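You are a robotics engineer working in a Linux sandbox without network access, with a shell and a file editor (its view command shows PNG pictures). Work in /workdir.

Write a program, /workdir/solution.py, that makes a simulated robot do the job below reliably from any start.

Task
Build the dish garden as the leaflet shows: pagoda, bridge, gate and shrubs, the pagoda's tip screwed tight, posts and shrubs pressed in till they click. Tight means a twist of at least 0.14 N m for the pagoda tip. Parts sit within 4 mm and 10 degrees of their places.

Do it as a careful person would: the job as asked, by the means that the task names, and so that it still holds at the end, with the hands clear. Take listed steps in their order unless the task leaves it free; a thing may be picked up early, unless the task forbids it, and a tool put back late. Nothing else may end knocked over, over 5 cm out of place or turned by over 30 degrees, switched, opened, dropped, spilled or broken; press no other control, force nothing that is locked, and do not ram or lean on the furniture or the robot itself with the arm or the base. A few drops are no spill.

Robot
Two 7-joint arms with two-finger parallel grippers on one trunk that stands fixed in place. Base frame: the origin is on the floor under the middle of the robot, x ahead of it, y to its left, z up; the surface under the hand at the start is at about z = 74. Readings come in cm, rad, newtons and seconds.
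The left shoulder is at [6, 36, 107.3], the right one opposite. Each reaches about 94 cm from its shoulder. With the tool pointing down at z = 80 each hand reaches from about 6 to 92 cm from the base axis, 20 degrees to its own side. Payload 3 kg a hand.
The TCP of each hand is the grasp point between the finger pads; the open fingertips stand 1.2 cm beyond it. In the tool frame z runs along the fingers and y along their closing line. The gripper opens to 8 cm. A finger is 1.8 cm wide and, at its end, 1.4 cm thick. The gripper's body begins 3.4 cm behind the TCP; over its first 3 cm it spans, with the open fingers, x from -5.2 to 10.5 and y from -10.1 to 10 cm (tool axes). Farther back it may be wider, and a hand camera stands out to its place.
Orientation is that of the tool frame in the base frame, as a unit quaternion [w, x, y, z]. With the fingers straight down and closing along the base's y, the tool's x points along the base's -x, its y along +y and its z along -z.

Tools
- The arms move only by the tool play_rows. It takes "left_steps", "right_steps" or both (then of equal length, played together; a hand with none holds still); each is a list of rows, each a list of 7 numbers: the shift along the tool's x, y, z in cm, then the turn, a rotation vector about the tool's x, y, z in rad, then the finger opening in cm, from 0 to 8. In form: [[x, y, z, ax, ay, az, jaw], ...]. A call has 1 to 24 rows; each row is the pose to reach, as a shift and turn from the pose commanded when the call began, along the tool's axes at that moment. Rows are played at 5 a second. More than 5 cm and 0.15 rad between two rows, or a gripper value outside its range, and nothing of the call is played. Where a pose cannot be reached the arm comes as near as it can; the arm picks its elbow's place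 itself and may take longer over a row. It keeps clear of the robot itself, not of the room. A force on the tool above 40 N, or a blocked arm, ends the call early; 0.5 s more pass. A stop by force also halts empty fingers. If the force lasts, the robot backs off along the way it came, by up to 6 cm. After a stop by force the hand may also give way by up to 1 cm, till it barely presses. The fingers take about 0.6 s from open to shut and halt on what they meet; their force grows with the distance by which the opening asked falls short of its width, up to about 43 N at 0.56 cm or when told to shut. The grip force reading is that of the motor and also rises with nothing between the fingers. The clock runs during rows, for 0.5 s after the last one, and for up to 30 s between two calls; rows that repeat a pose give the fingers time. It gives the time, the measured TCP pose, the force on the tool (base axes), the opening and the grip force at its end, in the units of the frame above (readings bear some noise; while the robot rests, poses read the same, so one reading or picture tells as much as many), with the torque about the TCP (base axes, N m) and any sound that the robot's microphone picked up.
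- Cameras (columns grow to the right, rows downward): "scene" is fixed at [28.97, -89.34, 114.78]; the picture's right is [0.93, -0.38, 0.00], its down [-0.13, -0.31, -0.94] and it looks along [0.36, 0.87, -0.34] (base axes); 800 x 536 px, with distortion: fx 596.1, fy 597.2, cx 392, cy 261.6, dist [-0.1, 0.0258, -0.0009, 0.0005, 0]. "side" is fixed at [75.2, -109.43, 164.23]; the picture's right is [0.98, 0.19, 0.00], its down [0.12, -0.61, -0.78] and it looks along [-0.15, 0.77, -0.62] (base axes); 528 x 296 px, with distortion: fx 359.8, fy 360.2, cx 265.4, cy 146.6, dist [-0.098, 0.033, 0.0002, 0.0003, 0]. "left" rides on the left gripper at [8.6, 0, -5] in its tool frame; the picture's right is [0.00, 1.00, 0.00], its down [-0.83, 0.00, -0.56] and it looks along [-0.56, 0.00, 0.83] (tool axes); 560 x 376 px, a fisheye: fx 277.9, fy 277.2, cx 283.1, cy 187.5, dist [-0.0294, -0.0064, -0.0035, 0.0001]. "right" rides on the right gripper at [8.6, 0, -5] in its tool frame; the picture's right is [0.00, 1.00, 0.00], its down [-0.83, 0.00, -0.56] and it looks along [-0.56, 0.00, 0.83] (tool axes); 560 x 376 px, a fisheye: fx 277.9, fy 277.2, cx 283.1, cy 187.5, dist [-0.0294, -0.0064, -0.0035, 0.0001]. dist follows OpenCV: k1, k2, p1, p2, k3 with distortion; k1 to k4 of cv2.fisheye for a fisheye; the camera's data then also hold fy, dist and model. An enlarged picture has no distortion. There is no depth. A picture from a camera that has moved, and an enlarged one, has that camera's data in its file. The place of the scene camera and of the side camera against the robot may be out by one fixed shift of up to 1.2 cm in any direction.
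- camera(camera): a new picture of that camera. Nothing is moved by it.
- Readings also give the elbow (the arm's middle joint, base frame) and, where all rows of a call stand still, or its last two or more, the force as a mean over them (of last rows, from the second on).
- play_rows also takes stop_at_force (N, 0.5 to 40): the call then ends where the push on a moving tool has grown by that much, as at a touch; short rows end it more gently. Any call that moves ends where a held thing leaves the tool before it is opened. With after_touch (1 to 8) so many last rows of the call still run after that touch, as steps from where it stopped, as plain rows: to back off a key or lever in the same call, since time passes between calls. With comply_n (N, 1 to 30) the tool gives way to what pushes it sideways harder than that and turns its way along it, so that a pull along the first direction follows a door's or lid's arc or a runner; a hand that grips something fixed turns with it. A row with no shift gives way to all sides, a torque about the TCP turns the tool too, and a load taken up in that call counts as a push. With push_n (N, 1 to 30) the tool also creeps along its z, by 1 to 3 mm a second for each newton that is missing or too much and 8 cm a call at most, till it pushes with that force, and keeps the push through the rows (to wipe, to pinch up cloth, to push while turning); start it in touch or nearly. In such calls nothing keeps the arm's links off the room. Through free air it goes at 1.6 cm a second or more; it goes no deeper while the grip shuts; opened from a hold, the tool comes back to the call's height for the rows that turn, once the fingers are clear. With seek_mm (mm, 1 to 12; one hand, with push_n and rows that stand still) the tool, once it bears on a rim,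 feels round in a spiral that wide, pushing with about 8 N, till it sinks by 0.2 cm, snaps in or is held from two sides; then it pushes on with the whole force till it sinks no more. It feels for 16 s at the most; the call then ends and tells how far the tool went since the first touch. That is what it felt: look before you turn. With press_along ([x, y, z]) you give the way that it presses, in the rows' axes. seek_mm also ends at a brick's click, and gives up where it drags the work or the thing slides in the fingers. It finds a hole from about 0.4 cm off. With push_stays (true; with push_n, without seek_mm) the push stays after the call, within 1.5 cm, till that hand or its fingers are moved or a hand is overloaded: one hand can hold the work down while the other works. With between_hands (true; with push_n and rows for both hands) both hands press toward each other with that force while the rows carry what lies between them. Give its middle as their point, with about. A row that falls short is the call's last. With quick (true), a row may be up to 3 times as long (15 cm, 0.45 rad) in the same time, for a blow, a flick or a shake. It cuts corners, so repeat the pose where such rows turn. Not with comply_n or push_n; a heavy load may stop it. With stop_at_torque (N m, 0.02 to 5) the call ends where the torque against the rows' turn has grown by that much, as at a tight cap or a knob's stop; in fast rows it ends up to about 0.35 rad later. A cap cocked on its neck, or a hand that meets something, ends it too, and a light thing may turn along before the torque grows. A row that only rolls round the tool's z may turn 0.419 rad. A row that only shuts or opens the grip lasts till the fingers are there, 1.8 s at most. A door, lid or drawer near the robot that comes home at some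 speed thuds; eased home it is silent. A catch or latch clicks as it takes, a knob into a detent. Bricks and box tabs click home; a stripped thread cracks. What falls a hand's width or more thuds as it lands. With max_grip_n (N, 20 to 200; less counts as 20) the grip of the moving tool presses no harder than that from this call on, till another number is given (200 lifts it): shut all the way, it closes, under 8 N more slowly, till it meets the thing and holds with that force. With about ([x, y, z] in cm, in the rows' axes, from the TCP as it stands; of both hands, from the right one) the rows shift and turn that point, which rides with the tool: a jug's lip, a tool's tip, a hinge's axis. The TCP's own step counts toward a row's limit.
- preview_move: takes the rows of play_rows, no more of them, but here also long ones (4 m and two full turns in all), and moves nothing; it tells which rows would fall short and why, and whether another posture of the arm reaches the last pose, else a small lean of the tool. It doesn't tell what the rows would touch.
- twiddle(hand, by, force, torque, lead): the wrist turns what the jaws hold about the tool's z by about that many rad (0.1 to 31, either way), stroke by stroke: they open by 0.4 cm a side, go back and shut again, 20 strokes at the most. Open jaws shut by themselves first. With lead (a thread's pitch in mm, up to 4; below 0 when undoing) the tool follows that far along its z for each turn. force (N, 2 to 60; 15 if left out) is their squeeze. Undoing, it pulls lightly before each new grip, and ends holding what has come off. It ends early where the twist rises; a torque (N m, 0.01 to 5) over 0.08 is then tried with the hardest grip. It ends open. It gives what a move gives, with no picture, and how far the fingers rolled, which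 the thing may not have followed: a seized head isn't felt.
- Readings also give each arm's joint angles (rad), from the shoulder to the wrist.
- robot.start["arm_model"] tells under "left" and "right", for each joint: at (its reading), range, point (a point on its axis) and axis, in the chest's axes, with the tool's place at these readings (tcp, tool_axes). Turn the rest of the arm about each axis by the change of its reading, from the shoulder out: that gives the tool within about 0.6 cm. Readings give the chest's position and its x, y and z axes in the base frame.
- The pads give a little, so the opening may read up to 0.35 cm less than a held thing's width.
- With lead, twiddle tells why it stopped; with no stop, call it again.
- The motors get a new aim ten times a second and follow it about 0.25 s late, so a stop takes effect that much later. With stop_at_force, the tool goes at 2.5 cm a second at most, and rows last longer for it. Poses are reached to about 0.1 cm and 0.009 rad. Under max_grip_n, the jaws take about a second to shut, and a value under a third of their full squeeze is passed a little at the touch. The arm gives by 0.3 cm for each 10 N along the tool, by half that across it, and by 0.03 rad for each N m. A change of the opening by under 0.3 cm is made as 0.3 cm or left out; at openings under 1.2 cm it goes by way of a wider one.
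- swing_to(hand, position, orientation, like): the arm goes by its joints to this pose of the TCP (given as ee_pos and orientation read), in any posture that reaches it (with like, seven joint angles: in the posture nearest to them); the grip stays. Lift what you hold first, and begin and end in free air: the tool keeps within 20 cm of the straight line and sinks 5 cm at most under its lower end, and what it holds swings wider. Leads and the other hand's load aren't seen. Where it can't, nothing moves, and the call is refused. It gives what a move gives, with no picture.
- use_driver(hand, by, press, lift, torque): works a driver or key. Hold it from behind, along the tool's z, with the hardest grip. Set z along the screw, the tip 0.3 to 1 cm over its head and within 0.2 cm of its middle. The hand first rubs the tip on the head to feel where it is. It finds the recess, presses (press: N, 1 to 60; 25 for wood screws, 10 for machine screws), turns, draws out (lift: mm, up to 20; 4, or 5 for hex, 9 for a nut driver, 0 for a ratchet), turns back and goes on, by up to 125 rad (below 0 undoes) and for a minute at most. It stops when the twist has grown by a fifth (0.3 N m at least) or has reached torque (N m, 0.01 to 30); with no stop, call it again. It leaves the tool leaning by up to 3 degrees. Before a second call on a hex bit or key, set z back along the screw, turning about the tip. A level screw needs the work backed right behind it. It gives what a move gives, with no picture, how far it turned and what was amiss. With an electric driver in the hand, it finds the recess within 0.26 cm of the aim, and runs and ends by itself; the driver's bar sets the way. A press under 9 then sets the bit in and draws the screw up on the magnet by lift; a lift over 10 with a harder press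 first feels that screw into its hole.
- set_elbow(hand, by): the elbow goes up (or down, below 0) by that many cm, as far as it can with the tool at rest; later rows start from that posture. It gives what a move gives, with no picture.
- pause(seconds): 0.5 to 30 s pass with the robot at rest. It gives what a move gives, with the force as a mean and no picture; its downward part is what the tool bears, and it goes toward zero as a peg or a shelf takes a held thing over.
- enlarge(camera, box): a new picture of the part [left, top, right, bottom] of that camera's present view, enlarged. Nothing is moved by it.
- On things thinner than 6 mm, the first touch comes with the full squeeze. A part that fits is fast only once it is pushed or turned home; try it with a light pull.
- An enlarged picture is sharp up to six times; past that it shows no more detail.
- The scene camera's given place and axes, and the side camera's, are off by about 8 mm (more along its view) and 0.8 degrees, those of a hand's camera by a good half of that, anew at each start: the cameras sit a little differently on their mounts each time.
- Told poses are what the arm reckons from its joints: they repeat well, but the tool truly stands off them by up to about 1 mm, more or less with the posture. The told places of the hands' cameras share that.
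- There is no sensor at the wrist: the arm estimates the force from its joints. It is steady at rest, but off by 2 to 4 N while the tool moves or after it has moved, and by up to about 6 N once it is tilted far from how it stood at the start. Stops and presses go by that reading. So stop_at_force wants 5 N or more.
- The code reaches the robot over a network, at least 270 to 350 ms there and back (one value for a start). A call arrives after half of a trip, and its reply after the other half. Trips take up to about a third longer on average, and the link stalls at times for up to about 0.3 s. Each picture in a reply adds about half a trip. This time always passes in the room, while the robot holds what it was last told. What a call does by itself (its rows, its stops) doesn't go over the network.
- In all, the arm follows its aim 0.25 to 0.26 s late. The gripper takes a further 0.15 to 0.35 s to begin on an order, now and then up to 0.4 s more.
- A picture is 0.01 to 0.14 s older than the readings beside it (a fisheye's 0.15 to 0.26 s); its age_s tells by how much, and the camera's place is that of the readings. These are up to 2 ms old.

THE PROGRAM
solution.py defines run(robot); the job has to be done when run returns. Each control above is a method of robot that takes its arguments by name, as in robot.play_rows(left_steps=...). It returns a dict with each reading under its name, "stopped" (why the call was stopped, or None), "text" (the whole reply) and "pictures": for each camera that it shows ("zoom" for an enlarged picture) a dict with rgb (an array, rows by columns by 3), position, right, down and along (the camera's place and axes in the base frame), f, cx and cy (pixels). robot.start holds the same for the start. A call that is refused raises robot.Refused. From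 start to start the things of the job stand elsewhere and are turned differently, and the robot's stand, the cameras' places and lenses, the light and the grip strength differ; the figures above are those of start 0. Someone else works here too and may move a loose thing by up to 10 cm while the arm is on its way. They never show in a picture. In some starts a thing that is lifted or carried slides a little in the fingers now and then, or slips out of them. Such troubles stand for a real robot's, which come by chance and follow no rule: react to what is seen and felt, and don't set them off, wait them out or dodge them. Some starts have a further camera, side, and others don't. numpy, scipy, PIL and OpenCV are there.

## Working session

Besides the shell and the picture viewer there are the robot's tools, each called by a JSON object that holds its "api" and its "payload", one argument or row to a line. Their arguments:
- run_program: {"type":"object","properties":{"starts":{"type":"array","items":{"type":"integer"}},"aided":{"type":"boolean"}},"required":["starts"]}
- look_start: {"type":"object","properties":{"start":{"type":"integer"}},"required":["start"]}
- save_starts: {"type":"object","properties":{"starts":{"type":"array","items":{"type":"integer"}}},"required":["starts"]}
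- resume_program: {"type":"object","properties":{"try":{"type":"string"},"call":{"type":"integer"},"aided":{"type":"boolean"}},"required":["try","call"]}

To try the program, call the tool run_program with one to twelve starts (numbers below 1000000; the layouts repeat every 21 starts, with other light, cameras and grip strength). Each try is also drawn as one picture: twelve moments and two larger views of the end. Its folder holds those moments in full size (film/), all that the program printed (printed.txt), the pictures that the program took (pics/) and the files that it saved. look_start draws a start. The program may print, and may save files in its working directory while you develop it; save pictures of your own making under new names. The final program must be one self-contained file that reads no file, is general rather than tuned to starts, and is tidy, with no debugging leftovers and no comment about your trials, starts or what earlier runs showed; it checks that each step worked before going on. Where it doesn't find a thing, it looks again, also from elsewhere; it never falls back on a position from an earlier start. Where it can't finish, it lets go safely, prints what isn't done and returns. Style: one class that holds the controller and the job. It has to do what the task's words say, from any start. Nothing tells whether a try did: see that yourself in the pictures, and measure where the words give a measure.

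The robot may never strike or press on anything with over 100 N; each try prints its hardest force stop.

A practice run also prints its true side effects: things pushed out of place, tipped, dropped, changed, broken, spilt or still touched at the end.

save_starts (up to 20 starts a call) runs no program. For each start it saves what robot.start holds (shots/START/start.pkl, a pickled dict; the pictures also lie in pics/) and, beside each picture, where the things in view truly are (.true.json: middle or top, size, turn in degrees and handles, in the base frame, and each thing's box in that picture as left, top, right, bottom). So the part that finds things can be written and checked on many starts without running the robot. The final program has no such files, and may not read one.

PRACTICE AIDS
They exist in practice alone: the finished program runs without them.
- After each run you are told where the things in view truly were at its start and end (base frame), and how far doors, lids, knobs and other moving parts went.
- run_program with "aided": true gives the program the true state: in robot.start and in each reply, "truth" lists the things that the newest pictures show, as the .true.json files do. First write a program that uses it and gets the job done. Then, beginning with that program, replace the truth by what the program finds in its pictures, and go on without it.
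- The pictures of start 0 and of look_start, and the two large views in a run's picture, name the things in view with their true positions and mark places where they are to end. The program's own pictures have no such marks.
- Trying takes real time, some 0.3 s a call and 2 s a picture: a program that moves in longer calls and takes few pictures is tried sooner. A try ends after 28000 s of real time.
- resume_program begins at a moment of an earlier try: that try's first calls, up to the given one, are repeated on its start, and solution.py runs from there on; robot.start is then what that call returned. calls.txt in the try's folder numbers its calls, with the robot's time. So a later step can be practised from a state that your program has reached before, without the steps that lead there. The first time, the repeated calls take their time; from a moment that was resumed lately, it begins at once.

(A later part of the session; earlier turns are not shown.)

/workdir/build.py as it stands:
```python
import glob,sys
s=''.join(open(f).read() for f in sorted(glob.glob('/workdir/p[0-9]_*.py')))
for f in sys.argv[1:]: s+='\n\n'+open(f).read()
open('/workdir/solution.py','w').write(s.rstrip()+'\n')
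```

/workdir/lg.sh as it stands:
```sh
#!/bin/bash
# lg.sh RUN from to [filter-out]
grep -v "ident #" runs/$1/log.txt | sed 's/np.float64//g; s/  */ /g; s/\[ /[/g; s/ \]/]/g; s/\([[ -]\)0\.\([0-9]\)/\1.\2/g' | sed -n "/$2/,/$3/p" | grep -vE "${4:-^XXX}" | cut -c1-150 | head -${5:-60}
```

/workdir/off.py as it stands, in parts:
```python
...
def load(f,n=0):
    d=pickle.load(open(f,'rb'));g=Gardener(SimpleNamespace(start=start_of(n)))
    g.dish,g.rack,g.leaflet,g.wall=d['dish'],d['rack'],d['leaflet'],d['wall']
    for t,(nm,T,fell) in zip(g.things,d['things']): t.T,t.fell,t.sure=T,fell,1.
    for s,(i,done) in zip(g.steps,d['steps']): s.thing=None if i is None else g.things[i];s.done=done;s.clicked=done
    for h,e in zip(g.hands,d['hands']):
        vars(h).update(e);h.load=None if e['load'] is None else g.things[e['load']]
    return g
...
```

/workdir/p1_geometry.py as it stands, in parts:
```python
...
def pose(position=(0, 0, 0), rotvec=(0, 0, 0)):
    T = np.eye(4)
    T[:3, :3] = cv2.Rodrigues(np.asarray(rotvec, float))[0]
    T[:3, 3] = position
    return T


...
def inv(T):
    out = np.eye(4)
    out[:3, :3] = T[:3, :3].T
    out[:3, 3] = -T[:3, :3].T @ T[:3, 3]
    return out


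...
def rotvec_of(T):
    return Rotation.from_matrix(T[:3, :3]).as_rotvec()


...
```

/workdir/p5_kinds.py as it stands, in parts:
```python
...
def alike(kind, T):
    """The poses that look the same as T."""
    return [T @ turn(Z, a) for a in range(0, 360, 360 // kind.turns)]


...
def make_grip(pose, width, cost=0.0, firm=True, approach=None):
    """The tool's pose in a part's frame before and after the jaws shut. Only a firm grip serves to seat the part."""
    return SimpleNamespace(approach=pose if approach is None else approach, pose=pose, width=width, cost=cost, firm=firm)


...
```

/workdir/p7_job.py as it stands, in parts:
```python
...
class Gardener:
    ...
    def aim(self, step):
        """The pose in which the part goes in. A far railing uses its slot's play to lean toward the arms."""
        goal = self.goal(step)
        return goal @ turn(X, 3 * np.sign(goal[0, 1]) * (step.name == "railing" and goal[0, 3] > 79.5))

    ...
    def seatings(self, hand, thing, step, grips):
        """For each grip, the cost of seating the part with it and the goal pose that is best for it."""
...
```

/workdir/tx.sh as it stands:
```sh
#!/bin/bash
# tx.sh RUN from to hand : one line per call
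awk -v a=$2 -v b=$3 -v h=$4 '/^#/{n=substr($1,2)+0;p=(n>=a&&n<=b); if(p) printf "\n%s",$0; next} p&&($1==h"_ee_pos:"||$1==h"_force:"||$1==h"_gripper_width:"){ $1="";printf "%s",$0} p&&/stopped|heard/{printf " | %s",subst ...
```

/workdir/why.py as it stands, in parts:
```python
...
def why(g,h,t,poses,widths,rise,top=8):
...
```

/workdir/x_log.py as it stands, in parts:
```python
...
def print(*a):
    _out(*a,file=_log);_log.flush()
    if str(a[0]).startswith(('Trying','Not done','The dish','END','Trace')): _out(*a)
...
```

{"api": "run_program", "payload": {
  "starts": [221,220,225,242],
  "aided": true
}}

```text
start 221: the program ran to its end; ended at 1579 s after 575 calls; force stops 0; side effects: none; picture: runs/062_start221/film.png
truly, at the start (base frame, cm): garden dish middle [76.4, -1.1, 82.4], turned 98.0 degrees; pagoda plinth middle [54.9, -43.4, 75.7], turned -153.0 degrees; large roof middle [83.6, -23.9, 75.0], turned -177.0 degrees; large storey middle [80.0, -33.1, 74.9], turned -90.0 degrees; medium roof middle [71.7, -22.4, 74.9], turned -129.0 degrees; small storey middle [64.8, -21.8, 74.8], turned 8.0 degrees; small roof middle [90.1, -34.8, 74.8], turned 37.0 degrees; bridge railing middle [87.8, 33.6, 78.0], turned -91.0 degrees; bridge railing middle [87.7, 22.6, 78.0], turned -91.0 degrees; bridge deck middle [51.7, -22.9, 75.2], turned -130.0 degrees; gate lintel middle [50.1, -10.9, 74.7], turned -42.0 degrees; pagoda tip middle [59.7, -5.0, 75.1], turned -139.0 degrees; gate post middle [80.8, 32.1, 79.2], turned 89.0 degrees; gate post middle [80.7, 26.1, 79.2], turned 89.0 degrees; green shrub middle [83.4, 39.5, 76.3], turned 170.0 degrees; red shrub middle [70.0, 33.7, 75.9], turned 169.0 degrees
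truly, at the end (base frame, cm): garden dish middle [76.4, -1.2, 82.4], turned 98.0 degrees; pagoda plinth middle [71.2, 6.7, 78.9], turned 98.0 degrees; large roof middle [71.2, 6.7, 81.6], turned -82.0 degrees; large storey middle [71.2, 6.7, 83.6], turned 98.0 degrees; medium roof middle [71.3, 6.7, 85.4], turned -172.0 degrees; small storey middle [71.3, 6.7, 87.2], turned -172.0 degrees; small roof middle [71.3, 6.6, 88.8], turned 98.0 degrees; bridge railing middle [81.7, -1.3, 80.2], turned -82.0 degrees; bridge railing middle [78.3, -1.8, 80.2], turned -82.0 degrees; bridge deck middle [80.0, -1.6, 78.4], turned 98.0 degrees; gate lintel middle [81.2, -10.5, 84.5], turned 98.0 degrees; pagoda tip middle [71.2, 6.7, 91.5], turned -124.0 degrees; gate post middle [84.4, -10.1, 80.5], turned -177.0 degrees; gate post middle [78.2, -11.0, 80.5], turned -36.0 degrees; green shrub middle [80.3, 10.3, 79.1], turned -7.0 degrees; red shrub middle [70.9, -4.0, 79.1], turned 113.0 degrees
The dish garden is built.
END t 1579.0 calls 575 real 2043

start 220: the program ran to its end; ended at 1636 s after 581 calls; force stops 0; side effects: none; picture: runs/062_start220/film.png
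truly, at the start (base frame, cm): garden dish middle [72.5, -2.6, 82.4], turned -91.0 degrees; pagoda plinth middle [51.0, -4.9, 75.7], turned -46.0 degrees; large roof middle [48.6, -20.8, 75.0], turned 98.0 degrees; large storey middle [64.8, -52.9, 74.9], turned 139.0 degrees; medium roof middle [75.6, -43.9, 74.9], turned 49.0 degrees; small storey middle [67.3, -26.3, 74.8], turned -19.0 degrees; small roof middle [57.3, -32.0, 74.8], turned 86.0 degrees; bridge railing middle [74.5, 33.0, 78.0], turned -90.0 degrees; bridge railing middle [74.5, 22.0, 78.0], turned -90.0 degrees; bridge deck middle [44.5, 7.2, 75.2], turned -27.0 degrees; gate lintel middle [57.5, 24.1, 74.7], turned 3.0 degrees; pagoda tip middle [70.7, -21.6, 75.1], turned -164.0 degrees; gate post middle [67.5, 31.5, 79.2], turned 90.0 degrees; gate post middle [67.5, 25.5, 79.2], turned 90.0 degrees; green shrub middle [94.6, 42.3, 75.9], turned 178.0 degrees; red shrub middle [91.1, 24.1, 75.9], turned -13.0 degrees
truly, at the end (base frame, cm): garden dish middle [72.6, -0.9, 82.4], turned -92.0 degrees; pagoda plinth middle [76.3, -9.6, 78.9], turned 88.0 degrees; large roof middle [76.3, -9.5, 81.6], turned -2.0 degrees; large storey middle [76.2, -9.5, 83.6], turned 88.0 degrees; medium roof middle [76.3, -9.6, 85.4], turned 88.0 degrees; small storey middle [76.3, -9.5, 87.2], turned -92.0 degrees; small roof middle [76.2, -9.5, 88.8], turned -93.0 degrees; bridge railing middle [67.5, 0.4, 80.2], turned -92.0 degrees; bridge railing middle [70.9, 0.2, 80.2], turned 87.0 degrees; bridge deck middle [69.2, 0.2, 78.4], turned -92.0 degrees; gate lintel middle [69.5, 9.3, 84.5], turned 88.0 degrees; pagoda tip middle [76.2, -9.5, 91.5], turned 106.0 degrees; gate post middle [66.4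, 9.4, 80.5], turned 178.0 degrees; gate post middle [72.6, 9.1, 80.5], turned -167.0 degrees; green shrub middle [66.6, -11.4, 79.1], turned 117.0 degrees; red shrub middle [78.5, 0.9, 79.1], turned -2.0 degrees
Trying again: the plinth slipped out of the fingers.
Trying again: the place for the plinth does not show where it was.
Trying again: the large storey is no longer where it was.
The dish garden is built.
END t 1636.2 calls 581 real 2038

start 225: the program ran to its end; ended at 1679 s after 561 calls; force stops 0; side effects: none; picture: runs/062_start225/film.png
truly, at the start (base frame, cm): garden dish middle [72.6, -5.4, 82.4], turned -94.0 degrees; pagoda plinth middle [76.0, -43.7, 75.7], turned -91.0 degrees; large roof middle [46.3, -31.4, 75.0], turned -153.0 degrees; large storey middle [54.3, -38.6, 74.9], turned -58.0 degrees; medium roof middle [78.0, -33.6, 74.9], turned 89.0 degrees; small storey middle [57.5, -44.1, 74.8], turned 68.0 degrees; small roof middle [86.0, -36.8, 74.8], turned 148.0 degrees; bridge railing middle [74.5, 28.0, 78.0], turned -90.0 degrees; bridge railing middle [74.5, 17.0, 78.0], turned -90.0 degrees; bridge deck middle [50.1, 10.6, 75.2], turned 168.0 degrees; gate lintel middle [55.0, 21.1, 74.7], turned -132.0 degrees; pagoda tip middle [65.7, -27.6, 75.1], turned 89.0 degrees; gate post middle [67.5, 26.5, 79.2], turned 90.0 degrees; gate post middle [67.5, 20.5, 79.2], turned 90.0 degrees; green shrub middle [92.9, 32.7, 75.9], turned 15.0 degrees; red shrub middle [59.3, 30.6, 75.9], turned 48.0 degrees
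truly, at the end (base frame, cm): garden dish middle [72.6, -5.4, 82.4], turned -94.0 degrees; pagoda plinth middle [75.9, -14.1, 78.9], turned -94.0 degrees; large roof middle [75.9, -14.2, 81.6], turned 86.0 degrees; large storey middle [76.0, -14.1, 83.6], turned 176.0 degrees; medium roof middle [76.0, -14.1, 85.4], turned 86.0 degrees; small storey middle [75.9, -14.1, 87.2], turned 176.0 degrees; small roof middle [75.9, -14.2, 88.8], turned -94.0 degrees; bridge railing middle [67.4, -4.0, 80.2], turned -94.0 degrees; bridge railing middle [70.8, -4.4, 80.2], turned 86.0 degrees; bridge deck middle [69.1, -4.2, 78.4], turned 86.0 degrees; gate lintel middle [69.7, 4.8, 84.5], turned -94.0 degrees; pagoda tip middle [75.9, -14.2, 91.5], turned 104.0 degrees; gate post middle [72.9, 4.6, 80.5], turned 99.0 degrees; gate post middle [66.7, 5.0, 80.5], turned -5.0 degrees; green shrub middle [79.3, 4.1, 79.1], turned 71.0 degrees; red shrub middle [78.5, -3.8, 79.1], turned 68.0 degrees
Trying again: the place for the tip does not show where it was.
Trying again: the railing slipped out of the fingers.
Trying again: the green shrub slipped out of the fingers.
The dish garden is built.
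END t 1678.8 calls 561 real 2216

start 242: the program ran to its end; ended at 1694 s after 606 calls; force stops 0; side effects: none; picture: runs/062_start242/film.png
truly, at the start (base frame, cm): garden dish middle [76.4, -1.1, 82.4], turned 98.0 degrees; pagoda plinth middle [54.9, -43.4, 75.7], turned -153.0 degrees; large roof middle [83.6, -23.9, 75.0], turned -177.0 degrees; large storey middle [80.0, -33.1, 74.9], turned -90.0 degrees; medium roof middle [71.7, -22.4, 74.9], turned -129.0 degrees; small storey middle [64.8, -21.8, 74.8], turned 8.0 degrees; small roof middle [90.1, -34.8, 74.8], turned 37.0 degrees; bridge railing middle [87.8, 33.6, 78.0], turned -91.0 degrees; bridge railing middle [87.7, 22.6, 78.0], turned -91.0 degrees; bridge deck middle [51.7, -22.9, 75.2], turned -130.0 degrees; gate lintel middle [50.1, -10.9, 74.7], turned -42.0 degrees; pagoda tip middle [59.7, -5.0, 75.1], turned -139.0 degrees; gate post middle [80.8, 32.1, 79.2], turned 89.0 degrees; gate post middle [80.7, 26.1, 79.2], turned 89.0 degrees; green shrub middle [83.4, 39.5, 76.3], turned 170.0 degrees; red shrub middle [70.0, 33.7, 75.9], turned 169.0 degrees
truly, at the end (base frame, cm): garden dish middle [76.4, -1.1, 82.4], turned 98.0 degrees; pagoda plinth middle [71.2, 6.7, 78.9], turned 98.0 degrees; large roof middle [71.2, 6.8, 81.6], turned -82.0 degrees; large storey middle [71.2, 6.7, 83.6], turned 98.0 degrees; medium roof middle [71.2, 6.8, 85.4], turned -172.0 degrees; small storey middle [71.2, 6.7, 87.2], turned -172.0 degrees; small roof middle [71.2, 6.7, 88.8], turned 8.0 degrees; bridge railing middle [78.3, -1.8, 80.2], turned -83.0 degrees; bridge railing middle [81.7, -1.3, 80.2], turned 97.0 degrees; bridge deck middle [79.9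, -1.6, 78.4], turned 97.0 degrees; gate lintel middle [81.2, -10.5, 84.5], turned 98.0 degrees; pagoda tip middle [71.2, 6.7, 91.5], turned -128.0 degrees; gate post middle [84.3, -10.1, 80.5], turned 9.0 degrees; gate post middle [78.2, -11.0, 80.5], turned -22.0 degrees; green shrub middle [80.3, 10.3, 79.1], turned -8.0 degrees; red shrub middle [70.9, -3.9, 79.1], turned 113.0 degrees
Trying again: the plinth slipped out of the fingers.
Trying again: the railing slipped out of the fingers.
Trying again: the railing slipped out of the fingers.
Trying again: the post slipped out of the fingers.
Trying again: the post slipped out of the fingers.
The dish garden is built.
END t 1693.8 calls 606 real 2150
```

```bash
cd /workdir && ./lg.sh 062_start220 "== #.* plinth" "== #.*large roof" "confirm" 45; echo; echo ==== 221; grep -E "press |NEAR|LAG" runs/062_start221/log.txt | sed 's/  */ /g' | cut -c1-140; echo ==== 242;  grep -E "press |NEAR|LAG" runs/062_start242/log.txt | sed 's/  */ /g' | cut -c1-140
```

```text
== #59 t117 plinth plan 2.50 right w3.6 -42/-45 seat -42/91 7.7s
 TRUTH #66 pagoda plinth [51. -5. 79.7] -46.0 0
 held #67 True r .56 w 3.57 d(tool) [.1 -.05 -.04] [-.1 .36 -.04]
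 plan 2.88 right w3.6 -42/-44 seat -42/91 1.9s
 TRUTH #68 pagoda plinth [61.6 -7.8 81.1] -154.0 17
 TRUTH #69 pagoda plinth [56. -9.8 76.2] -24.0 107
 #69 r [63.79 -8.05 92.86] F [1.6 .1 .1] w 2.1 | the held thing left the tool; the commanded pose | 
 LOSE #70 plinth [63.74 -7.99 91.17]
Trying again: the plinth slipped out of the fingers.
 withdraw right 1
 withdraw left 1
 withdraw right 1
 find_parts #120 []
== #120 t275 plinth plan 4.34 right w3.6 -48/-156 seat 59/-89 6.3s
 TRUTH #128 pagoda plinth [56. -9.8 80.2] -24.0 107
 held #129 True r .66 w 3.57 d(tool) [.05 -.04 -.06] [-.18 .17 .01]
 plan 1.95 right w3.6 -48/-156 seat 59/-89 .0s
 TRUTH #130 pagoda plinth [62.8 -10.3 84.6] 91.0 10
 TRUTH #131 pagoda plinth [76.3 -11.2 94.] 89.0 0
 reg r .27 [.07 .05 .04] | l .21 [-.07 0. -.06] ang 128
 held #133 True r .51 l .36 w 3.57 d(tool) [-.08 .04 -.02] [.02 -.62 -.02]
 TRUTH #138 pagoda plinth [76.3 -11.2 89.6] 88.0 0
 TRUTH #139 pagoda plinth [76.4 -11.2 84.8] 88.0 0
 TRUTH #140 pagoda plinth [76.4 -11.2 78.9] 89.0 0
 lower left .02 [-.01 .01] calls 4 F [1.3 -.5 .5]
 TRUTH #142 garden dish [72.6 -.8 82.4] -92.0 0
 TRUTH #142 pagoda plinth [76.2 -9.6 78.9] 88.0 0
 reg r .06 [-.02 0. .3] | l .04 [-.04 .14 -.21] ang 80
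Trying again: the place for the plinth does not show where it was.
 withdraw left 1
calib 8 share .98 [72.61 -.86 74.01] -92.32 [array([.16, .2 , -.77, -.28, .39, .35]), array([-.17, .4 , .35, -.25, -.11, .27])]
survey t 456.1 dish [72.61 -.86 -92.32] rack [75.16 27.4 -89.85] leaflet [84.67 -10.8 -89.62] wall 59.5
 reg r .55 [0. .05 .03] | l .18 [.09 .02 .04] ang 55
 check #175 True ev .42 fill .64 [-.01 -.05 -.02] .8
== #175 t456 large roof plan 1.36 right w5.8 -42/-8 seat -42/92 .1s

==== 221
 NEAR #79 right arm 3.0 body -0.4 [71.19 6.73 80.16] lower lower seat
 NEAR #82 right arm 3.0 body -0.4 [71.19 6.73 80.16] lower lower seat
 NEAR #182 right arm 3.0 body -0.2 [71.17 6.76 87.24] lower lower seat
 NEAR #183 right arm 3.0 body -0.2 [71.17 6.76 87.24] lower lower seat
 NEAR #184 right arm 3.0 body -0.2 [71.17 6.76 87.24] lower lower seat
 NEAR #185 right arm 3.0 body -0.2 [71.17 6.76 87.24] lower lower seat
 press True calls 2 [ 0.04 0.01 -0.15]
 press True calls 3 [ 0.09 -0.02 -0.19]
 press True calls 3 [ 0.05 -0.03 -0.18]
 press True calls 3 [ 0.01 -0.09 -0.17]
 press True calls 3 [ 0.1 0.03 -0.14]
==== 242
 NEAR #87 right arm 3.0 body -0.4 [71.24 6.87 80.21] lower lower seat
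 NEAR #88 right arm 3.0 body -0.4 [71.24 6.87 80.21] lower lower seat
 NEAR #90 right arm 3.0 body -0.4 [71.2 6.81 80.21] lower lower seek
 NEAR #91 right arm 3.0 body -0.4 [71.2 6.81 80.21] lower lower seek
 NEAR #192 right arm 3.0 body -0.2 [71.14 6.72 87.26] lower lower seat
 NEAR #194 right arm 3.0 body -0.2 [71.14 6.72 87.26] lower lower seat
 press True calls 2 [ 0.02 0.02 -0.15]
 press True calls 3 [ 0.03 0.02 -0.13]
 press True calls 4 [ 0.04 -0.04 -0.16]
 press True calls 3 [ 0.05 -0.01 -0.15]
 press True calls 2 [-0.03 0.05 -0.13]
```

```bash
cd /workdir && ./lg.sh 062_start225 "== #.* tip" "== #.*deck" "confirm|TRUTH" 30
```

```text
== #194 t453 tip plan 1.27 right w2.1 0/90 seat -90/-116 .1s
 held #202 True r .70 w 2.11 d(tool) [-.02 .05 -.07] [.07 .09 .04]
 plan .87 right w2.1 0/90 seat -90/-116 .0s
 reg r -.08 [-0. 0. 0.] | l .00 [-0. 0. 0.] ang 37
Trying again: the place for the tip does not show where it was.
 withdraw left 1
calib 8 share .97 [72.48 -5.36 73.99] -94.03 [array([.47, -.16, -.07, .28, .22, -.07]), array([.03, -.36, .12, -.07, .31, -.25])]
survey t 589.9 dish [72.48 -5.36 -94.03] rack [75.04 22.4 -90.02] leaflet [85.29 -11.11 -89.26] wall 55.0
 plan .87 right w2.1 15/-30 seat -90/-116 .0s
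 reg r -.11 [-0. -0. 0.] | l .53 [-.07 -.19 .31] ang 44
 held #241 True r .52 l .44 w 2.11 d(tool) [-.66 -.06 .22] [-.05 -6.76 .46]
 reg r -.00 [-0. -0. 0.] | l .60 [-.08 -.02 0.] ang 39
 held #247 True r .47 l .44 w 2.11 d(tool) [.61 .21 -.11] [-.05 3.77 .53]
 reg r .00 [-0. 0. 0.] | l .58 [-.06 -.06 .19] ang 40
 held #253 True r .52 l .37 w 2.11 d(tool) [.1 -.11 .11] [.01 1.69 -.24]
 lower left .91 [.01 .04] calls 2 F [-1.3 -2.4 -2.4]
 #260 r [75.85 -13.99 91.25] F [-1. -2.3 -2.2] w 2.11 | it sank and bears again, or is held from two sid | the right tool went since the first touch: 
 seek left -.03 [.09 -.31]
 reg r .88 [-.51 -.13 -.07] | l .47 [-.12 0. .03] ang 46
 check #264 False ev .05 fill .77 .00 [.03 -.02 .01] .5
 reg r .28 [.03 .03 .02] | l .38 [-.07 -.02 .02] ang 78
 check #268 True ev .63 fill .93 .95 [.02 -.01 -0.] .1
 #275 r [75.92 -14.14 91.35] F [1. -1.3 -.7] w 3.2 | | fingers rolled: 16.406
 #276 r [75.91 -14.16 91.24] F [1.6 -.3 -.8] w 3.2 | the twist at the wrist rose to the torque | fingers rolled: 2.269
 reg r .59 [-.01 0. -.02] | l .37 [-.08 -.01 .03] ang 69
 check #280 True ev .61 fill .99 .99 [.01 -.02 -.29] .2
== #280 t782 deck plan .15 left w5.0 -15/12 seat -15/94 .5s
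```

```bash
cd /workdir && ./tx.sh 062_start220 136 143 right; sed -n '/^#141 /,/^#142 /p' runs/062_start220/text.txt | cut -c1-200 | head -24; grep -E "^#1(3[0-9]|4[0-3]) " runs/062_start220/text.txt | tr '\n' ';'; sed -n 130,143p runs/062_start220/calls.txt | tr '\n' ';'
```

```text
#136  {'saf': 14} [76.34, -11.02, 94.92] [1.3, -0.2, -2.4] 3.57
#137  {'saf': 14} [76.39, -11.05, 94.88] [0.6, 0.3, -1.4] 3.57
#138  {'saf': 5} [76.33, -11.07, 91.46] [3.1, 0.0, -0.7] 3.57
#139  {'saf': 5} [76.38, -11.04, 86.71] [1.9, -0.3, -1.1] 3.57 | stopped in row 14 (right hand): the force on the tool changed by as mu
#140  {'saf': 5.5} [76.38, -11.07, 80.75] [1.8, -0.6, 1.9] 3.57 | stopped in row 24 (right hand): the force on the tool changed by as mu
#141  {'saf': 6.5} [76.36, -11.07, 80.76] [1.3, -0.5, 0.5] 3.57 | stopped in row 5 (right hand): the force on the tool changed by as muc
#142  {} [76.21, -10.63, 80.75] [1.3, 1.2, -1.7] 5.58
#143  {} [76.29, -10.91, 92.77] [-0.1, 0.4, -2.5] 5.58

#141 play_rows {'stop_at_force': 6.5}
t: 375.5
left_ee_pos: [48.23, 12.7, 114.06]
left_orientation: [0.24, 0.331, 0.908, -0.091]
left_force: [0.5, -0.8, -0.8]
left_wrist_torque: [-0.02, -0.13, 0.02]
left_gripper_width: 0.0
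left_grasp_force: 35.6
left_joint angles: [0.295, -0.48, 0.187, 2.538, 0.358, 0.595, -0.464]
left_elbow: [-1.5, 36.69, 139.1]
right_ee_pos: [76.36, -11.07, 80.76]
right_orientation: [0.35, -0.61, 0.626, 0.337]
right_force: [1.3, -0.5, 0.5]
right_wrist_torque: [-0.15, -0.24, -0.05]
right_gripper_width: 3.57
right_grasp_force: 21.5
right_joint angles: [-0.586, 1.445, 1.091, 1.456, -0.133, 0.658, -1.621]
right_elbow: [36.62, -47.5, 107.5]
right joints allow a turn about the tool's z of: [4.189, -2.269]
chest position: [0.01, -0.01, 107.3]
chest axes: [[1.0, 0.0, 0.0], [0.0, 1.0, 0.0], [0.0, 0.0, 1.0]]
stopped in row 5 (right hand): the force on the tool changed by as much as was asked; the commanded pose now lies on the row's line, as far along as the tool got
#142 play_rows {}
#130 play_rows {};#131 play_rows {};#132 enlarge {'camera': 'right', 'box': [103, 3, 475, 375]};#133 enlarge {'camera': 'left', 'box': [210, 89, 352, 230]};#134 play_rows {'stop_at_force': 14};#135 play_rows {'stop_at_force': 14};#136 play_rows {'stop_at_force': 14};#137 play_rows {'stop_at_force': 14};#138 play_rows {'stop_at_force': 5};#139 play_rows {'stop_at_force': 5};#140 play_rows {'stop_at_force': 5.5};#141 play_rows {'stop_at_force': 6.5};#142 play_rows {};#143 play_rows {};130 345.0 s play_rows;131 348.2 s play_rows;132 348.8 s enlarge;133 349.4 s enlarge;134 353.6 s play_rows;135 355.1 s play_rows;136 356.6 s play_rows;137 358.0 s play_rows;138 363.7 s play_rows;139 367.5 s play_rows;140 373.5 s play_rows;141 375.5 s play_rows;142 378.1 s play_rows;143 380.9 s play_rows;
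```

```bash
cd /workdir && awk '/^#/{n=substr($1,2)+0;p=(n>=129&&n<=146); if(p) printf "\n%s %s",$1,$2; next} p&&(/^right_joint/||/^right_elbow/){sub(/^[^\[]*/,"");printf " %s",$0} p&&/short|posture|elbow went|longer/{printf " | %s",substr($0,1,120)}' runs/062_start220/text.txt; echo; sed -n '/^#142 /,/^#143 /p' runs/062_start220/text.txt | grep -v '^left' | cut -c1-220; sed -n 1,58p p4_arm.py
```

```text
#129 enlarge
#130 play_rows [-0.803, 1.084, 1.122, 2.11, -0.182, 0.351, -1.503] [31.89, -52.12, 118.88]
#131 play_rows [-0.677, 1.227, 1.22, 1.56, -0.093, 0.738, -1.457] [34.8, -49.19, 115.32]
#132 enlarge
#133 enlarge
#134 play_rows [-0.668, 1.232, 1.204, 1.56, -0.099, 0.73, -1.463] [34.88, -49.1, 115.0]
#135 play_rows [-0.668, 1.241, 1.208, 1.55, -0.099, 0.74, -1.475] [35.01, -48.99, 114.81]
#136 play_rows [-0.668, 1.23, 1.206, 1.559, -0.099, 0.73, -1.461] [34.89, -49.01, 115.1]
#137 play_rows [-0.668, 1.234, 1.206, 1.557, -0.101, 0.733, -1.471] [34.99, -49.01, 114.99]
#138 play_rows [-0.654, 1.281, 1.176, 1.552, -0.108, 0.703, -1.503] [35.4, -48.91, 113.29]
#139 play_rows [-0.625, 1.351, 1.136, 1.518, -0.12, 0.679, -1.553] [36.0, -48.41, 110.79]
#140 play_rows [-0.583, 1.449, 1.091, 1.443, -0.134, 0.675, -1.625] [36.61, -47.4, 107.4]
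#141 play_rows [-0.586, 1.445, 1.091, 1.456, -0.133, 0.658, -1.621] [36.62, -47.5, 107.5]
#142 play_rows [-0.581, 1.445, 1.091, 1.461, -0.133, 0.649, -1.62] [36.59, -47.38, 107.51]
#143 play_rows [-0.656, 1.253, 1.182, 1.559, -0.089, 0.707, -1.497] [35.21, -48.89, 114.2]
#144 enlarge
#145 enlarge
#146 play_rows [-0.656, 1.253, 1.182, 1.56, -0.089, 0.705, -1.497] [35.21, -48.89, 114.2]
#142 play_rows {}
t: 378.1
right_ee_pos: [76.21, -10.63, 80.75]
right_orientation: [0.35, -0.61, 0.626, 0.337]
right_force: [1.3, 1.2, -1.7]
right_mean force: [1.35, 1.23, -1.64]
right_wrist_torque: [0.02, -0.13, -0.01]
right_gripper_width: 5.58
right_grasp_force: 0.0
right_joint angles: [-0.581, 1.445, 1.091, 1.461, -0.133, 0.649, -1.62]
right_elbow: [36.59, -47.38, 107.51]
right joints allow a turn about the tool's z of: [4.189, -2.269]
chest position: [0.01, -0.01, 107.3]
chest axes: [[1.0, 0.0, 0.0], [0.0, 1.0, 0.0], [0.0, 0.0, 1.0]]
#143 play_rows {}
# ------------------------------------------------------------------------------------- arms

def make_arm(data, chest):
    points, axes = carry(chest, data["point"]), unit(data["axis"]) @ chest[:3, :3].T
    tool = chest @ frame(data["tcp"], data["tool_axes"])
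    cross = np.array([np.cross(np.eye(3), a) for a in axes])
    low, high = np.array(data["range"]).T
    return SimpleNamespace(points=points, axes=axes, cross=cross, tool=tool, at=np.array(data["at"]),
                           low=low, high=high, shoulder=points[0], sign=np.sign(axes[0, 2]))


def forward(arm, joints):
    """For rows of joint angles: the tool's poses, the joints' axes and a point on each axis."""
    R, p = np.tile(np.eye(3), (len(joints), 1, 1)), np.zeros((len(joints), 3))
    axes, points = [], []
    for k, change in enumerate((joints - arm.at).T[:, :, None, None]):
        axes.append(R @ arm.axes[k])
        points.append(R @ arm.points[k] + p)
        R = R @ (np.eye(3) + np.sin(change) * arm.cross[k] + (1 - np.cos(change)) * (arm.cross[k] @ arm.cross[k]))
        p = points[-1] - R @ arm.points[k]
    T = np.tile(np.eye(4), (len(joints), 1, 1))
    T[:, :3, :3], T[:, :3, 3] = R @ arm.tool[:3, :3], R @ arm.tool[:3, 3] + p
    return T, np.stack(axes, 1), np.stack(points, 1)


def solve(arm, targets, joints, rounds, rest=None):
    """Damped least squares from the given joints. Returns them and how far each pose is missed (cm)."""
    for count in range(rounds + 1):
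        T, axes, points = forward(arm, joints)
        error = np.c_[(targets[:, :3, 3] - T[:, :3, 3]) / 100,
                      Rotation.from_matrix(targets[:, :3, :3] @ T[:, :3, :3].transpose(0, 2, 1)).as_rotvec()]
        if count == rounds:
            return joints, np.linalg.norm(error * np.repeat([100, 30], 3), axis=1)
        pull = 0 * joints if rest is None or count > rounds - 6 else 0.3 * (rest - joints) * [0, 0, 1, 0, 0.5, 0, 0]
        Jt = np.concatenate([np.cross(axes, T[:, None, :3, 3] - points) / 100, axes], 2)
        J = Jt.transpose(0, 2, 1)
        error = error - (J @ pull[..., None])[..., 0]
        step = pull + (Jt @ np.linalg.solve(J @ Jt + 2e-4 * np.eye(6), error[..., None]))[..., 0]
        step /= np.maximum(1, np.abs(step).max(1, keepdims=True) / 0.35)
        joints = np.clip(joints + step, arm.low, arm.high)
        joints[:, 3] = np.maximum(joints[:, 3], 0.5)


def within_reach(arm, poses):
    """A quick test for many tool poses: whether the wrist comes near enough to the shoulder."""
    to_wrist = poses[:, :3, 3] - 21.0 * poses[:, :3, 2] - arm.shoulder
    along = (to_wrist * poses[:, :3, 2]).sum(1)
    return np.hypot(along, np.linalg.norm(np.cross(to_wrist, poses[:, :3, 2]), axis=1) - 8.8) < 71.85


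def bearing(arm, point):
    return np.degrees(np.arctan2(point[1] - arm.shoulder[1], point[0] - arm.shoulder[0]))


def lean_and_spin(arm, T):
    """A tool pose as a lean away from straight down and a spin that lies within the wrist's range."""
    lean = swing(-Z, T[:3, 2])
    middle = bearing(arm, T[:3, 3]) + 45 * arm.sign
```

```bash
cd /workdir && cat > t73.py <<'E'
import sys,re
def seq(run):
    L=[l.split() for l in open('runs/%s/calls.txt'%run)];t=0;out=[]
    for n,s,_,k in L:
        out.append((int(n),float(s)-t,k));t=float(s)
    return out
s=seq(sys.argv[1]);a,b=int(sys.argv[2]),int(sys.argv[3]);line=''
for n,d,k in s[a-1:b]:
    if n%20==0: line+='\n[%d] '%n
    line+=('%.1f '%d if k=='play_rows' else k[0].upper()+' ')
print(line)
E
python3 t73.py 061_start221 60 563; echo; grep -E "^== " runs/062_start221/log.txt | awk '{printf "%s %s %s %s; ",$2,$3,$4,$5}'; echo; grep -n "stop_at_force': 37" runs/062_start221/text.txt | cut -d: -f2 | awk '{printf "%s ",$1}'; python3 t73.py 062_start221 395 425
```

```text
[60] 2.9 C E E 8.2 3.9 E 1.6 3.8 2.5 1.7 E 8.5 3.1 E E 3.3 5.7 5.6 3.6 
[80] 2.1 1.5 2.9 E E 9.2 5.0 E 1.5 3.9 2.4 1.7 E 7.5 3.3 3.3 3.8 1.7 1.7 E 
[100] 2.9 E 1.5 3.9 2.3 1.6 E 7.0 1.9 E E 3.1 1.5 1.5 1.4 5.8 5.8 2.4 2.1 1.7 
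[120] 2.7 E E 8.0 3.7 E 1.5 4.1 2.2 1.7 E 3.1 6.7 5.1 E E 3.1 1.5 1.5 1.5 
[140] 5.7 5.7 1.9 1.7 2.3 E E 4.8 E 1.5 3.9 2.4 1.7 E 6.1 E E 3.5 1.4 5.8 
[160] 4.9 1.8 1.5 2.1 E E 7.5 E 1.5 3.9 2.4 1.7 E 7.0 4.4 E E 2.9 1.5 1.4 
[180] 1.5 5.7 3.9 2.3 1.6 1.9 E E 7.1 2.3 E 1.5 3.9 2.5 1.6 E 6.5 E E 3.0 
[200] 1.4 1.5 1.5 5.6 3.1 2.3 1.6 1.7 E E 6.6 6.2 1.6 E 1.6 3.8 2.4 1.6 E 7.6 
[220] 3.9 E E 3.0 1.4 1.5 1.5 4.2 2.0 1.7 1.8 E E 3.2 6.7 3.9 E 2.3 1.4 1.5 
[240] 1.4 2.5 T 1.7 1.7 E E 7.2 4.7 E 1.5 3.9 2.3 1.7 E 6.5 1.4 E E 3.2 
[260] 4.8 2.1 1.7 1.7 E E 15.4 1.0 3.1 E 1.5 3.9 3.0 1.6 E 6.3 E E 3.1 E 
[280] E 2.8 1.5 5.6 1.9 1.7 1.6 E E 7.7 E 1.5 3.9 2.8 1.7 E 8.4 1.4 3.3 3.5 
[300] 1.6 1.7 E 5.3 6.3 1.8 E 1.5 4.1 2.7 1.7 E 5.3 3.5 3.3 1.7 1.7 E 2.4 E 
[320] 1.5 4.0 2.8 1.7 E 4.4 3.3 3.7 1.7 1.7 E 2.5 E 1.5 3.9 3.0 1.7 E 4.4 3.3 
[340] 3.6 1.8 1.6 E 2.4 E 1.4 4.0 3.0 1.7 E 4.6 3.3 3.2 1.5 1.7 E 2.4 E 1.6 
[360] 3.9 2.8 1.7 E 6.7 E E 3.0 1.4 1.6 1.4 E E 2.7 5.6 1.9 1.6 1.6 E E 
[380] 7.4 6.1 E 1.5 3.9 2.5 1.7 E 10.0 3.3 E E 3.3 1.4 1.4 1.5 5.3 1.8 4.4 4.5 
[400] 2.1 1.7 E E 5.6 6.6 5.4 E 1.5 3.8 2.4 1.8 E 6.8 1.9 E E 3.3 1.5 4.6 
[420] 2.1 4.4 4.5 4.4 2.1 1.9 E E 9.0 2.0 E 1.6 3.9 2.7 1.7 E 5.3 3.3 3.6 1.6 
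[440] 1.7 E 4.2 3.3 E 1.5 3.8 2.5 1.7 E 6.9 3.5 E E 3.2 1.4 1.5 1.4 4.8 2.2 
[460] 4.5 4.6 4.5 2.2 1.6 E E 5.7 3.7 E 1.5 3.9 1.6 1.7 E 11.4 2.3 E E 3.6 
[480] 1.4 5.1 2.2 4.5 4.5 3.6 1.8 1.8 E E 11.6 4.6 E 1.5 3.9 1.7 1.6 E 6.3 3.5 
[500] 3.8 1.7 1.7 E 5.7 4.6 E 1.7 3.9 1.8 1.6 E 3.2 9.3 5.8 2.0 E E 3.0 1.5 
[520] 1.4 1.7 2.7 4.3 2.2 4.5 4.5 4.4 2.1 1.8 E E E E E E E E 4.8 6.1 
[540] 3.3 E 1.6 4.0 2.2 1.7 E 9.2 2.7 E E 3.2 1.5 1.4 1.6 5.6 2.0 1.6 1.7 E 
[560] E 5.9 5.9 2.1 

#63 t123 plinth plan; #87 t190 large roof; #102 t237 large roof; #125 t289 large storey; #149 t354 medium roof; #167 t397 small storey; #190 t457 small roof; #212 t507 tip plan; #253 t701 deck plan; #272 t747 railing plan; #272 t747 railing plan; #288 t799 railing plan; #288 t799 railing plan; #313 t866 railing plan; #338 t968 railing plan; #352 t1002 railing plan; #365 t1031 railing plan; #391 t1080 red shrub; #417 t1151 green shrub; #417 t1151 green shrub; #440 t1215 green shrub; #454 t1255 green shrub; #479 t1317 post plan; #479 t1317 post plan; #502 t1383 post plan; #516 t1425 post plan; #549 t1499 lintel plan; 
#412 #413 #434 #435 #436 #473 #474 #475 #496 #497 #498 #537 #538 #539 E 1.6 3.9 2.7 1.6 
[400] E 10.8 3.3 E E 3.7 1.4 1.6 1.6 2.6 4.0 2.1 4.5 4.5 1.5 1.7 E E 6.6 6.3 
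[420] 2.0 E 1.7 3.8 2.7 1.7 
```

```bash
cd /workdir && cat > solution.py <<'E'
def run(robot):
    print([l for l in robot.start["text"].split("\n") if any(k in l for k in ("stopped", "heard", "ee_pos", "_force:"))])
E
./lg.sh 062_start221 "== #288" "== #391" "confirm|TRUTH|reg " 40; echo; ./lg.sh 062_start242 "== #.*railing" "== #.*red shrub" "confirm|TRUTH|reg |held" 50
```

```text
== #288 t799 railing plan 4.84 left w0.5 15/91 seat 15/82 2.1s
== #288 t799 railing plan 6.81 left w4.1 28/-179 hand over -59/-30 [52.71 1.72 94.09] 12.7s
 held #296 True l .79 w .49 d(tool) [.28 .06 -.14] [0. 1.82 -.13]
 plan .55 left w0.5 15/90 seat 17/82 .0s
 held #299 True l .66 r .25 w .49 d(tool) [-.36 -.13 .07] [0. -1.66 -.05]
 held #305 True l .66 r .23 w .49 d(tool) [.02 .03 .11] [.07 -.28 -0.]
 lower left -.02 [.06 .03] calls 2 F [-1.1 -.5 2.]
 check #313 True ev .37 fill .99 1.00 [.02 -.02 .02] 1.2
== #313 t866 railing plan 8.30 left w4.1 28/-179 hand over -57/-33 [52.66 1.51 94.81] 10.8s
 held #321 True l .34 w 3.89 d(tool) [.07 .19 -.08] [.25 -.16 .04]
 plan 7.75 left w3.9 28/-180 hand over -57/-33 [52.73 1.42 94.82] 3.1s
 held #326 True l .40 r .11 w 3.89 d(tool) [-.29 -.07 .09] [-.21 .21 .03]
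 held #332 True r .31 w .49 d(tool) [.2 -.01 -.14] [.25 .51 -.02]
 plan 4.75 right w0.5 65/-126 rest 15/-180 [75.59 -29.99 77.13] 1.2s
== #338 t968 railing plan .75 right w0.5 15/-180 seat 15/-98 .3s
 held #346 True r .73 w .49 d(tool) [-.08 .03 -.1] [.11 -1.4 .01]
 plan 5.75 right w0.5 15/-180 rest 14/180 [78.85 -38.97 77.19] 2.1s
== #352 t1002 railing plan .74 right w0.5 15/-180 seat 15/-98 .3s
 held #359 True r .73 w .49 d(tool) [-.01 .05 -.14] [.2 -.96 -.05]
 plan 6.75 right w0.5 15/-180 rest 14/-180 [54.74 -35.93 77.09] 1.3s
== #365 t1031 railing plan .74 right w0.5 15/-180 seat 15/-98 .5s
 held #372 True r .72 w .49 d(tool) [.31 0. -.1] [.33 .38 -.05]
 plan .61 right w0.5 15/-180 seat 15/-98 .0s
 held #375 True r .64 l .23 w .49 d(tool) [-.35 .01 -.01] [-.14 .76 -.01]
 held #381 True r .61 l .21 w .49 d(tool) [0. -.04 .09] [.1 -.76 .1]
 lower left .04 [.05 .04] calls 2 F [.3 -2.1 -2.7]
 check #391 True ev .38 fill 1.00 1.00 [-.04 .1 .11] 1.0
== #391 t1080 red shrub plan 2.88 left w4.5 -42/-79 seat 48/-23 2.9s

== #278 t730 railing plan 4.78 left w0.5 15/91 seat 15/82 2.2s
== #278 t730 railing plan 4.46 left w0.5 15/91 seat 15/82 2.7s
 plan .82 left w0.5 15/91 seat 15/83 .0s
 lower left .04 [.01 .06] calls 2 F [1.3 -.4 -.1]
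 check #298 True ev .37 fill 1.00 1.00 [-0. .01 -0.] .6
== #298 t783 railing plan 7.07 left w0.5 -0/91 rest 0/-30 [41. -0. 77.2] 2.0s
 LOSE #304 railing [87.21 22.66 82.06]
Trying again: the railing slipped out of the fingers.
 reident railing .24 [83.61 23.52 78.59] tilt 152
 reident railing .00
 find_parts #323 []
== #323 t862 railing plan 23.15 left w3.5 3/100 rest -30/30 [41. 0. 75.59] ROUGH 12.7s
 LOSE #331 railing [84.41 23.01 83.91]
Trying again: the railing slipped out of the fingers.
 reident railing .31 [84.47 21.36 77.04] tilt 77
 reident railing .00
 find_parts #337 []
== #337 t928 railing plan 17.60 left w0.0 0/80 drag 0/80 [79.8 19.99 77.61] 12.1s
== #343 t956 railing plan 14.87 left w4.1 15/77 rest 0/0 [56. 3. 76.18] 7.8s
 plan 14.08 left w3.9 15/76 rest 0/0 [56. 3. 76.1] 1.4s
 reident railing .93 [54.52 3.08 74.23] tilt 90
== #357 t998 railing plan 10.41 left w4.1 -28/0 hand over -60/-47 [53.77 1.51 93.58] 18.0s
 plan 7.72 left w3.9 -28/0 hand over -60/-46 [53.84 1.52 93.57] 3.2s
 plan .86 right w0.5 -40/14 seat 14/-97 .0s
 lower left .22 [.01 .05] calls 2 F [0. .5 .1]
 check #389 True ev .41 fill 1.00 1.00 [-.16 .09 .05] 1.7
== #389 t1095 red shrub plan 2.89 left w4.5 -42/-80 seat 48/-23 2.7s
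```

{"api": "resume_program", "payload": {
  "try": "061_start221",
  "call": 485,
  "aided": true
}}

```text
start 221: the program ran to its end; ended at 1247 s after 0 calls; force stops 1, the hardest at 40 N; side effects: garden post2 is still touched; picture: runs/063_start221/film.png
truly, at the start (base frame, cm): garden dish middle [76.4, -1.1, 82.4], turned 98.0 degrees; pagoda plinth middle [54.9, -43.4, 75.7], turned -153.0 degrees; large roof middle [83.6, -23.9, 75.0], turned -177.0 degrees; large storey middle [80.0, -33.1, 74.9], turned -90.0 degrees; medium roof middle [71.7, -22.4, 74.9], turned -129.0 degrees; small storey middle [64.8, -21.8, 74.8], turned 8.0 degrees; small roof middle [90.1, -34.8, 74.8], turned 37.0 degrees; bridge railing middle [87.8, 33.6, 78.0], turned -91.0 degrees; bridge railing middle [87.7, 22.6, 78.0], turned -91.0 degrees; bridge deck middle [51.7, -22.9, 75.2], turned -130.0 degrees; gate lintel middle [50.1, -10.9, 74.7], turned -42.0 degrees; pagoda tip middle [59.7, -5.0, 75.1], turned -139.0 degrees; gate post middle [80.8, 32.1, 79.2], turned 89.0 degrees; gate post middle [80.7, 26.1, 79.2], turned 89.0 degrees; green shrub middle [83.4, 39.5, 76.3], turned 170.0 degrees; red shrub middle [70.0, 33.7, 75.9], turned 169.0 degrees
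truly, at the end (base frame, cm): garden dish middle [76.4, -1.1, 82.4], turned 98.0 degrees; pagoda plinth middle [71.2, 6.7, 78.9], turned 98.0 degrees; large roof middle [71.2, 6.7, 81.6], turned -82.0 degrees; large storey middle [71.2, 6.7, 83.6], turned 98.0 degrees; medium roof middle [71.2, 6.7, 85.4], turned -172.0 degrees; small storey middle [71.2, 6.7, 87.2], turned -172.0 degrees; small roof middle [71.2, 6.7, 88.8], turned 98.0 degrees; bridge railing middle [78.2, -1.9, 80.2], turned -82.0 degrees; bridge railing middle [81.6, -1.4, 80.2], turned -82.0 degrees; bridge deck middle [79.9, -1.7, 78.4], turned 98.0 degrees; gate lintel middle [50.1, -10.9, 74.7], turned -42.0 degrees; pagoda tip middle [71.2, 6.7, 91.5], turned -127.0 degrees; gate post middle [80.8, 32.2, 79.2], turned 89.0 degrees; gate post middle [78.2, -11.0, 80.5], turned -40.0 degrees; green shrub middle [80.3, 10.3, 79.1], turned -7.0 degrees; red shrub middle [70.9, -3.9, 79.1], turned 113.0 degrees
['left_ee_pos: [78.25, -10.96, 82.05]', 'left_force: [-6.8, 2.2, 1.5]', 'left_grasp_force: 44.1', 'right_ee_pos: [75.2, -27.71, 91.93]', 'right_force: [-0.6, 0.8, -2.9]', 'right_grasp_force: 25.9', 'heard: snap', 'stopped in row 12 (left hand): the force on the tool passed its limit at 40 N (the readings are from after the stop); the commanded pose is now the measured one']
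```

```bash
cd /workdir && python3 build.py && cmp solution.py old/c14/solution_061.py && echo restored
```

```text
restored
```

```bash
cd /workdir && cat > t74.py <<'E'
from why import *
for n in (346,359,372):
    g=load('runs/062_start221/s%04d_adv.pk'%n,11);h=g.hands[1];t=h.load
    s=next(s for s in g.steps if not s.done)
    grip=make_grip(inv(h.grasp),h.width,firm=h.firm)
    print(n,h.firm,g.seatings(h,t,s,[grip])[0],'entry',s.entry,np.round(grip.pose[:3,3],2),np.round(np.degrees(rotvec_of(grip.pose)),1))
    Ps=[Q@grip.pose for Q in alike(t.kind,g.aim(s))]
    why(g,h,t,Ps,[h.width]*len(Ps),s.entry+1.5,1)
E
python3 t74.py; sed -n '/^def firm_grips/,/^def end_grips/p' p5_kinds.py | head -75
```

```text
346 True [inf] entry 1.5 [1.85 0.03 3.19] [178.7   0.1 -21.3]
   r 14/-98 w0.5 body 1.50 (part 0 vs [ 0.  0. 64.]) fing 0.34 arm 3.00 post inf miss 0.13 j [ 0.3  1.4  0.1  0.5  0.2  1.2 -1.4]
359 True [inf] entry 1.5 [1.74 0.07 3.09] [178.5  -0.5 -21.8]
   r 14/-98 w0.5 body 1.50 (part 0 vs [ 0.  0. 64.]) fing 0.25 arm 3.00 post inf miss 1.12 j [ 0.3  1.4  0.1  0.5  0.1  1.2 -1.4]
372 True [0.609] entry 1.5 [1.56 0.02 3.2 ] [178.3  -0.2 -23.9]
   r 15/-98 w0.5 body 1.50 (part 0 vs [ 0.  0. 64.]) fing 0.32 arm 3.00 post 0.7 miss 0.00 j [ 0.3  1.4  0.1  0.5  0.2  1.1 -1.4]
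def firm_grips(kind, T, floor):
    """The ways in which the jaws can take a part at T by its holds."""
    upright = abs(T[2, 2]) > 0.95
    spins = [turn(Z, a) for a in range(0, 180, 360 // kind.turns)] if upright or not kind.round else [UPRIGHT]
    grips = []
    for (index, (axis, width, point)), spin in itertools.product(enumerate(kind.holds), spins):
        closing = (T @ spin)[:3, :3] @ axis
        if abs(closing[2]) < 0.45 and (axis[2] < 1 or spin is spins[0]):
            grips += grips_across(kind, T, floor, closing, width, carry(T @ spin, point), 0.15 * min(index, 2))
    for grip in grips:
        crown_hides_peg = kind.leafy and grip.pose[2, :3] @ (0.86, 0, -0.5) > 0.7
        grip.cost += 3 * crown_hides_peg
    return grips


def leaning_grips(grips):
    """The grips with the tool leaning across a long part, which tips over to it: they reach a little farther."""
    return [make_grip(g.pose, g.width, g.cost + 3, approach=turn(X, a) @ g.pose) for g in grips for a in (7, -7)]


def chance_poses(kind, T, chance, count=100000):
    """Tool poses of every slant whose fingers, or just their tips, are round a part at T."""
    slants = np.c_[chance.uniform(-np.pi, np.pi, count), chance.triangular(-0.5, 0, 0.5, count),
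                   chance.uniform(-0.8, 1.05, count)]
    poses = np.tile(np.eye(4), (count, 1, 1))
    poses[:, :3, :3] = Rotation.from_euler("ZXY", slants).as_matrix() @ DOWN[:3, :3]
    spots = kind.core.mean(0) + (chance.choice(kind.core, count) - kind.core.mean(0)) * chance.random((count, 1))
    poses[:, :3, 3] = carry(T, spots) - poses[:, :3, 2] * chance.random((count, 1))
    return poses


def rough_grips(kind, T, arm, poses):
    """Those of the tool poses that can pinch a part at T, as grips; they serve to move it to a better place."""
    poses[:, 2, 3] = np.maximum(poses[:, 2, 3], lowest(kind, T) + 0.1 + fingertip_drop(poses, 5.0))
    grips = []
    for P in inv(T) @ poses[within_reach(arm, poses)][:4000]:
        x, y, z = points = carry(inv(P), kind.core).T
        padded, swept = y[(np.abs(x) < 0.75) & (np.abs(z) < 0.9)], y[(np.abs(x) < 1.3) & (z < 1.6)]
        if len(padded) > 20 and z.min() > -3.2 and np.abs(swept).max() < 3.3:
            wedge, width = np.ptp(swept) - np.ptp(padded), np.ceil(4 * np.abs(swept).max() + 0.8) / 2
            cost = 3 + width / 3 + 4 * wedge + 4 * abs(T[2] @ P[:, 1]) + np.linalg.norm(points.mean(1))
            if wedge < 0.45:
                grips.append(make_grip(P @ shift(y=(padded.min() + padded.max()) / 2), width, cost, False, P))
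    return grips


def set_down_poses(kind, grip):
    """The tool poses that lay a held part down at the origin, and whether it will then lie as it should.

    It may lean a little and tip into place.
    """
    poses = []
    for R in alike(kind, resting(kind, kind.rests[0])):
        P = R @ grip.pose
        tilt = np.degrees(np.arctan2(-P[2, 0], -P[2, 2]))
        if abs(P[2, 1]) < (0.14 if grip.firm else 0.5) and -78 < tilt < 62 and all(angle(P[:3, 2], other[:3, 2]) > 8 for other in poses):
            poses.append(P @ turn(Y, np.clip(tilt - np.clip(tilt, -45, 32), -25, 25)))
    return [moved(P, -Z * min(lowest(kind, P @ inv(grip.pose)), P[2, 3] - fingertip_drop(P, grip.width) - 0.1))
            for P in poses[:2] or [tool_at((0, 0, 0), 0, tilt) for tilt in (0, -30)]], bool(poses)


def end_grips():
```

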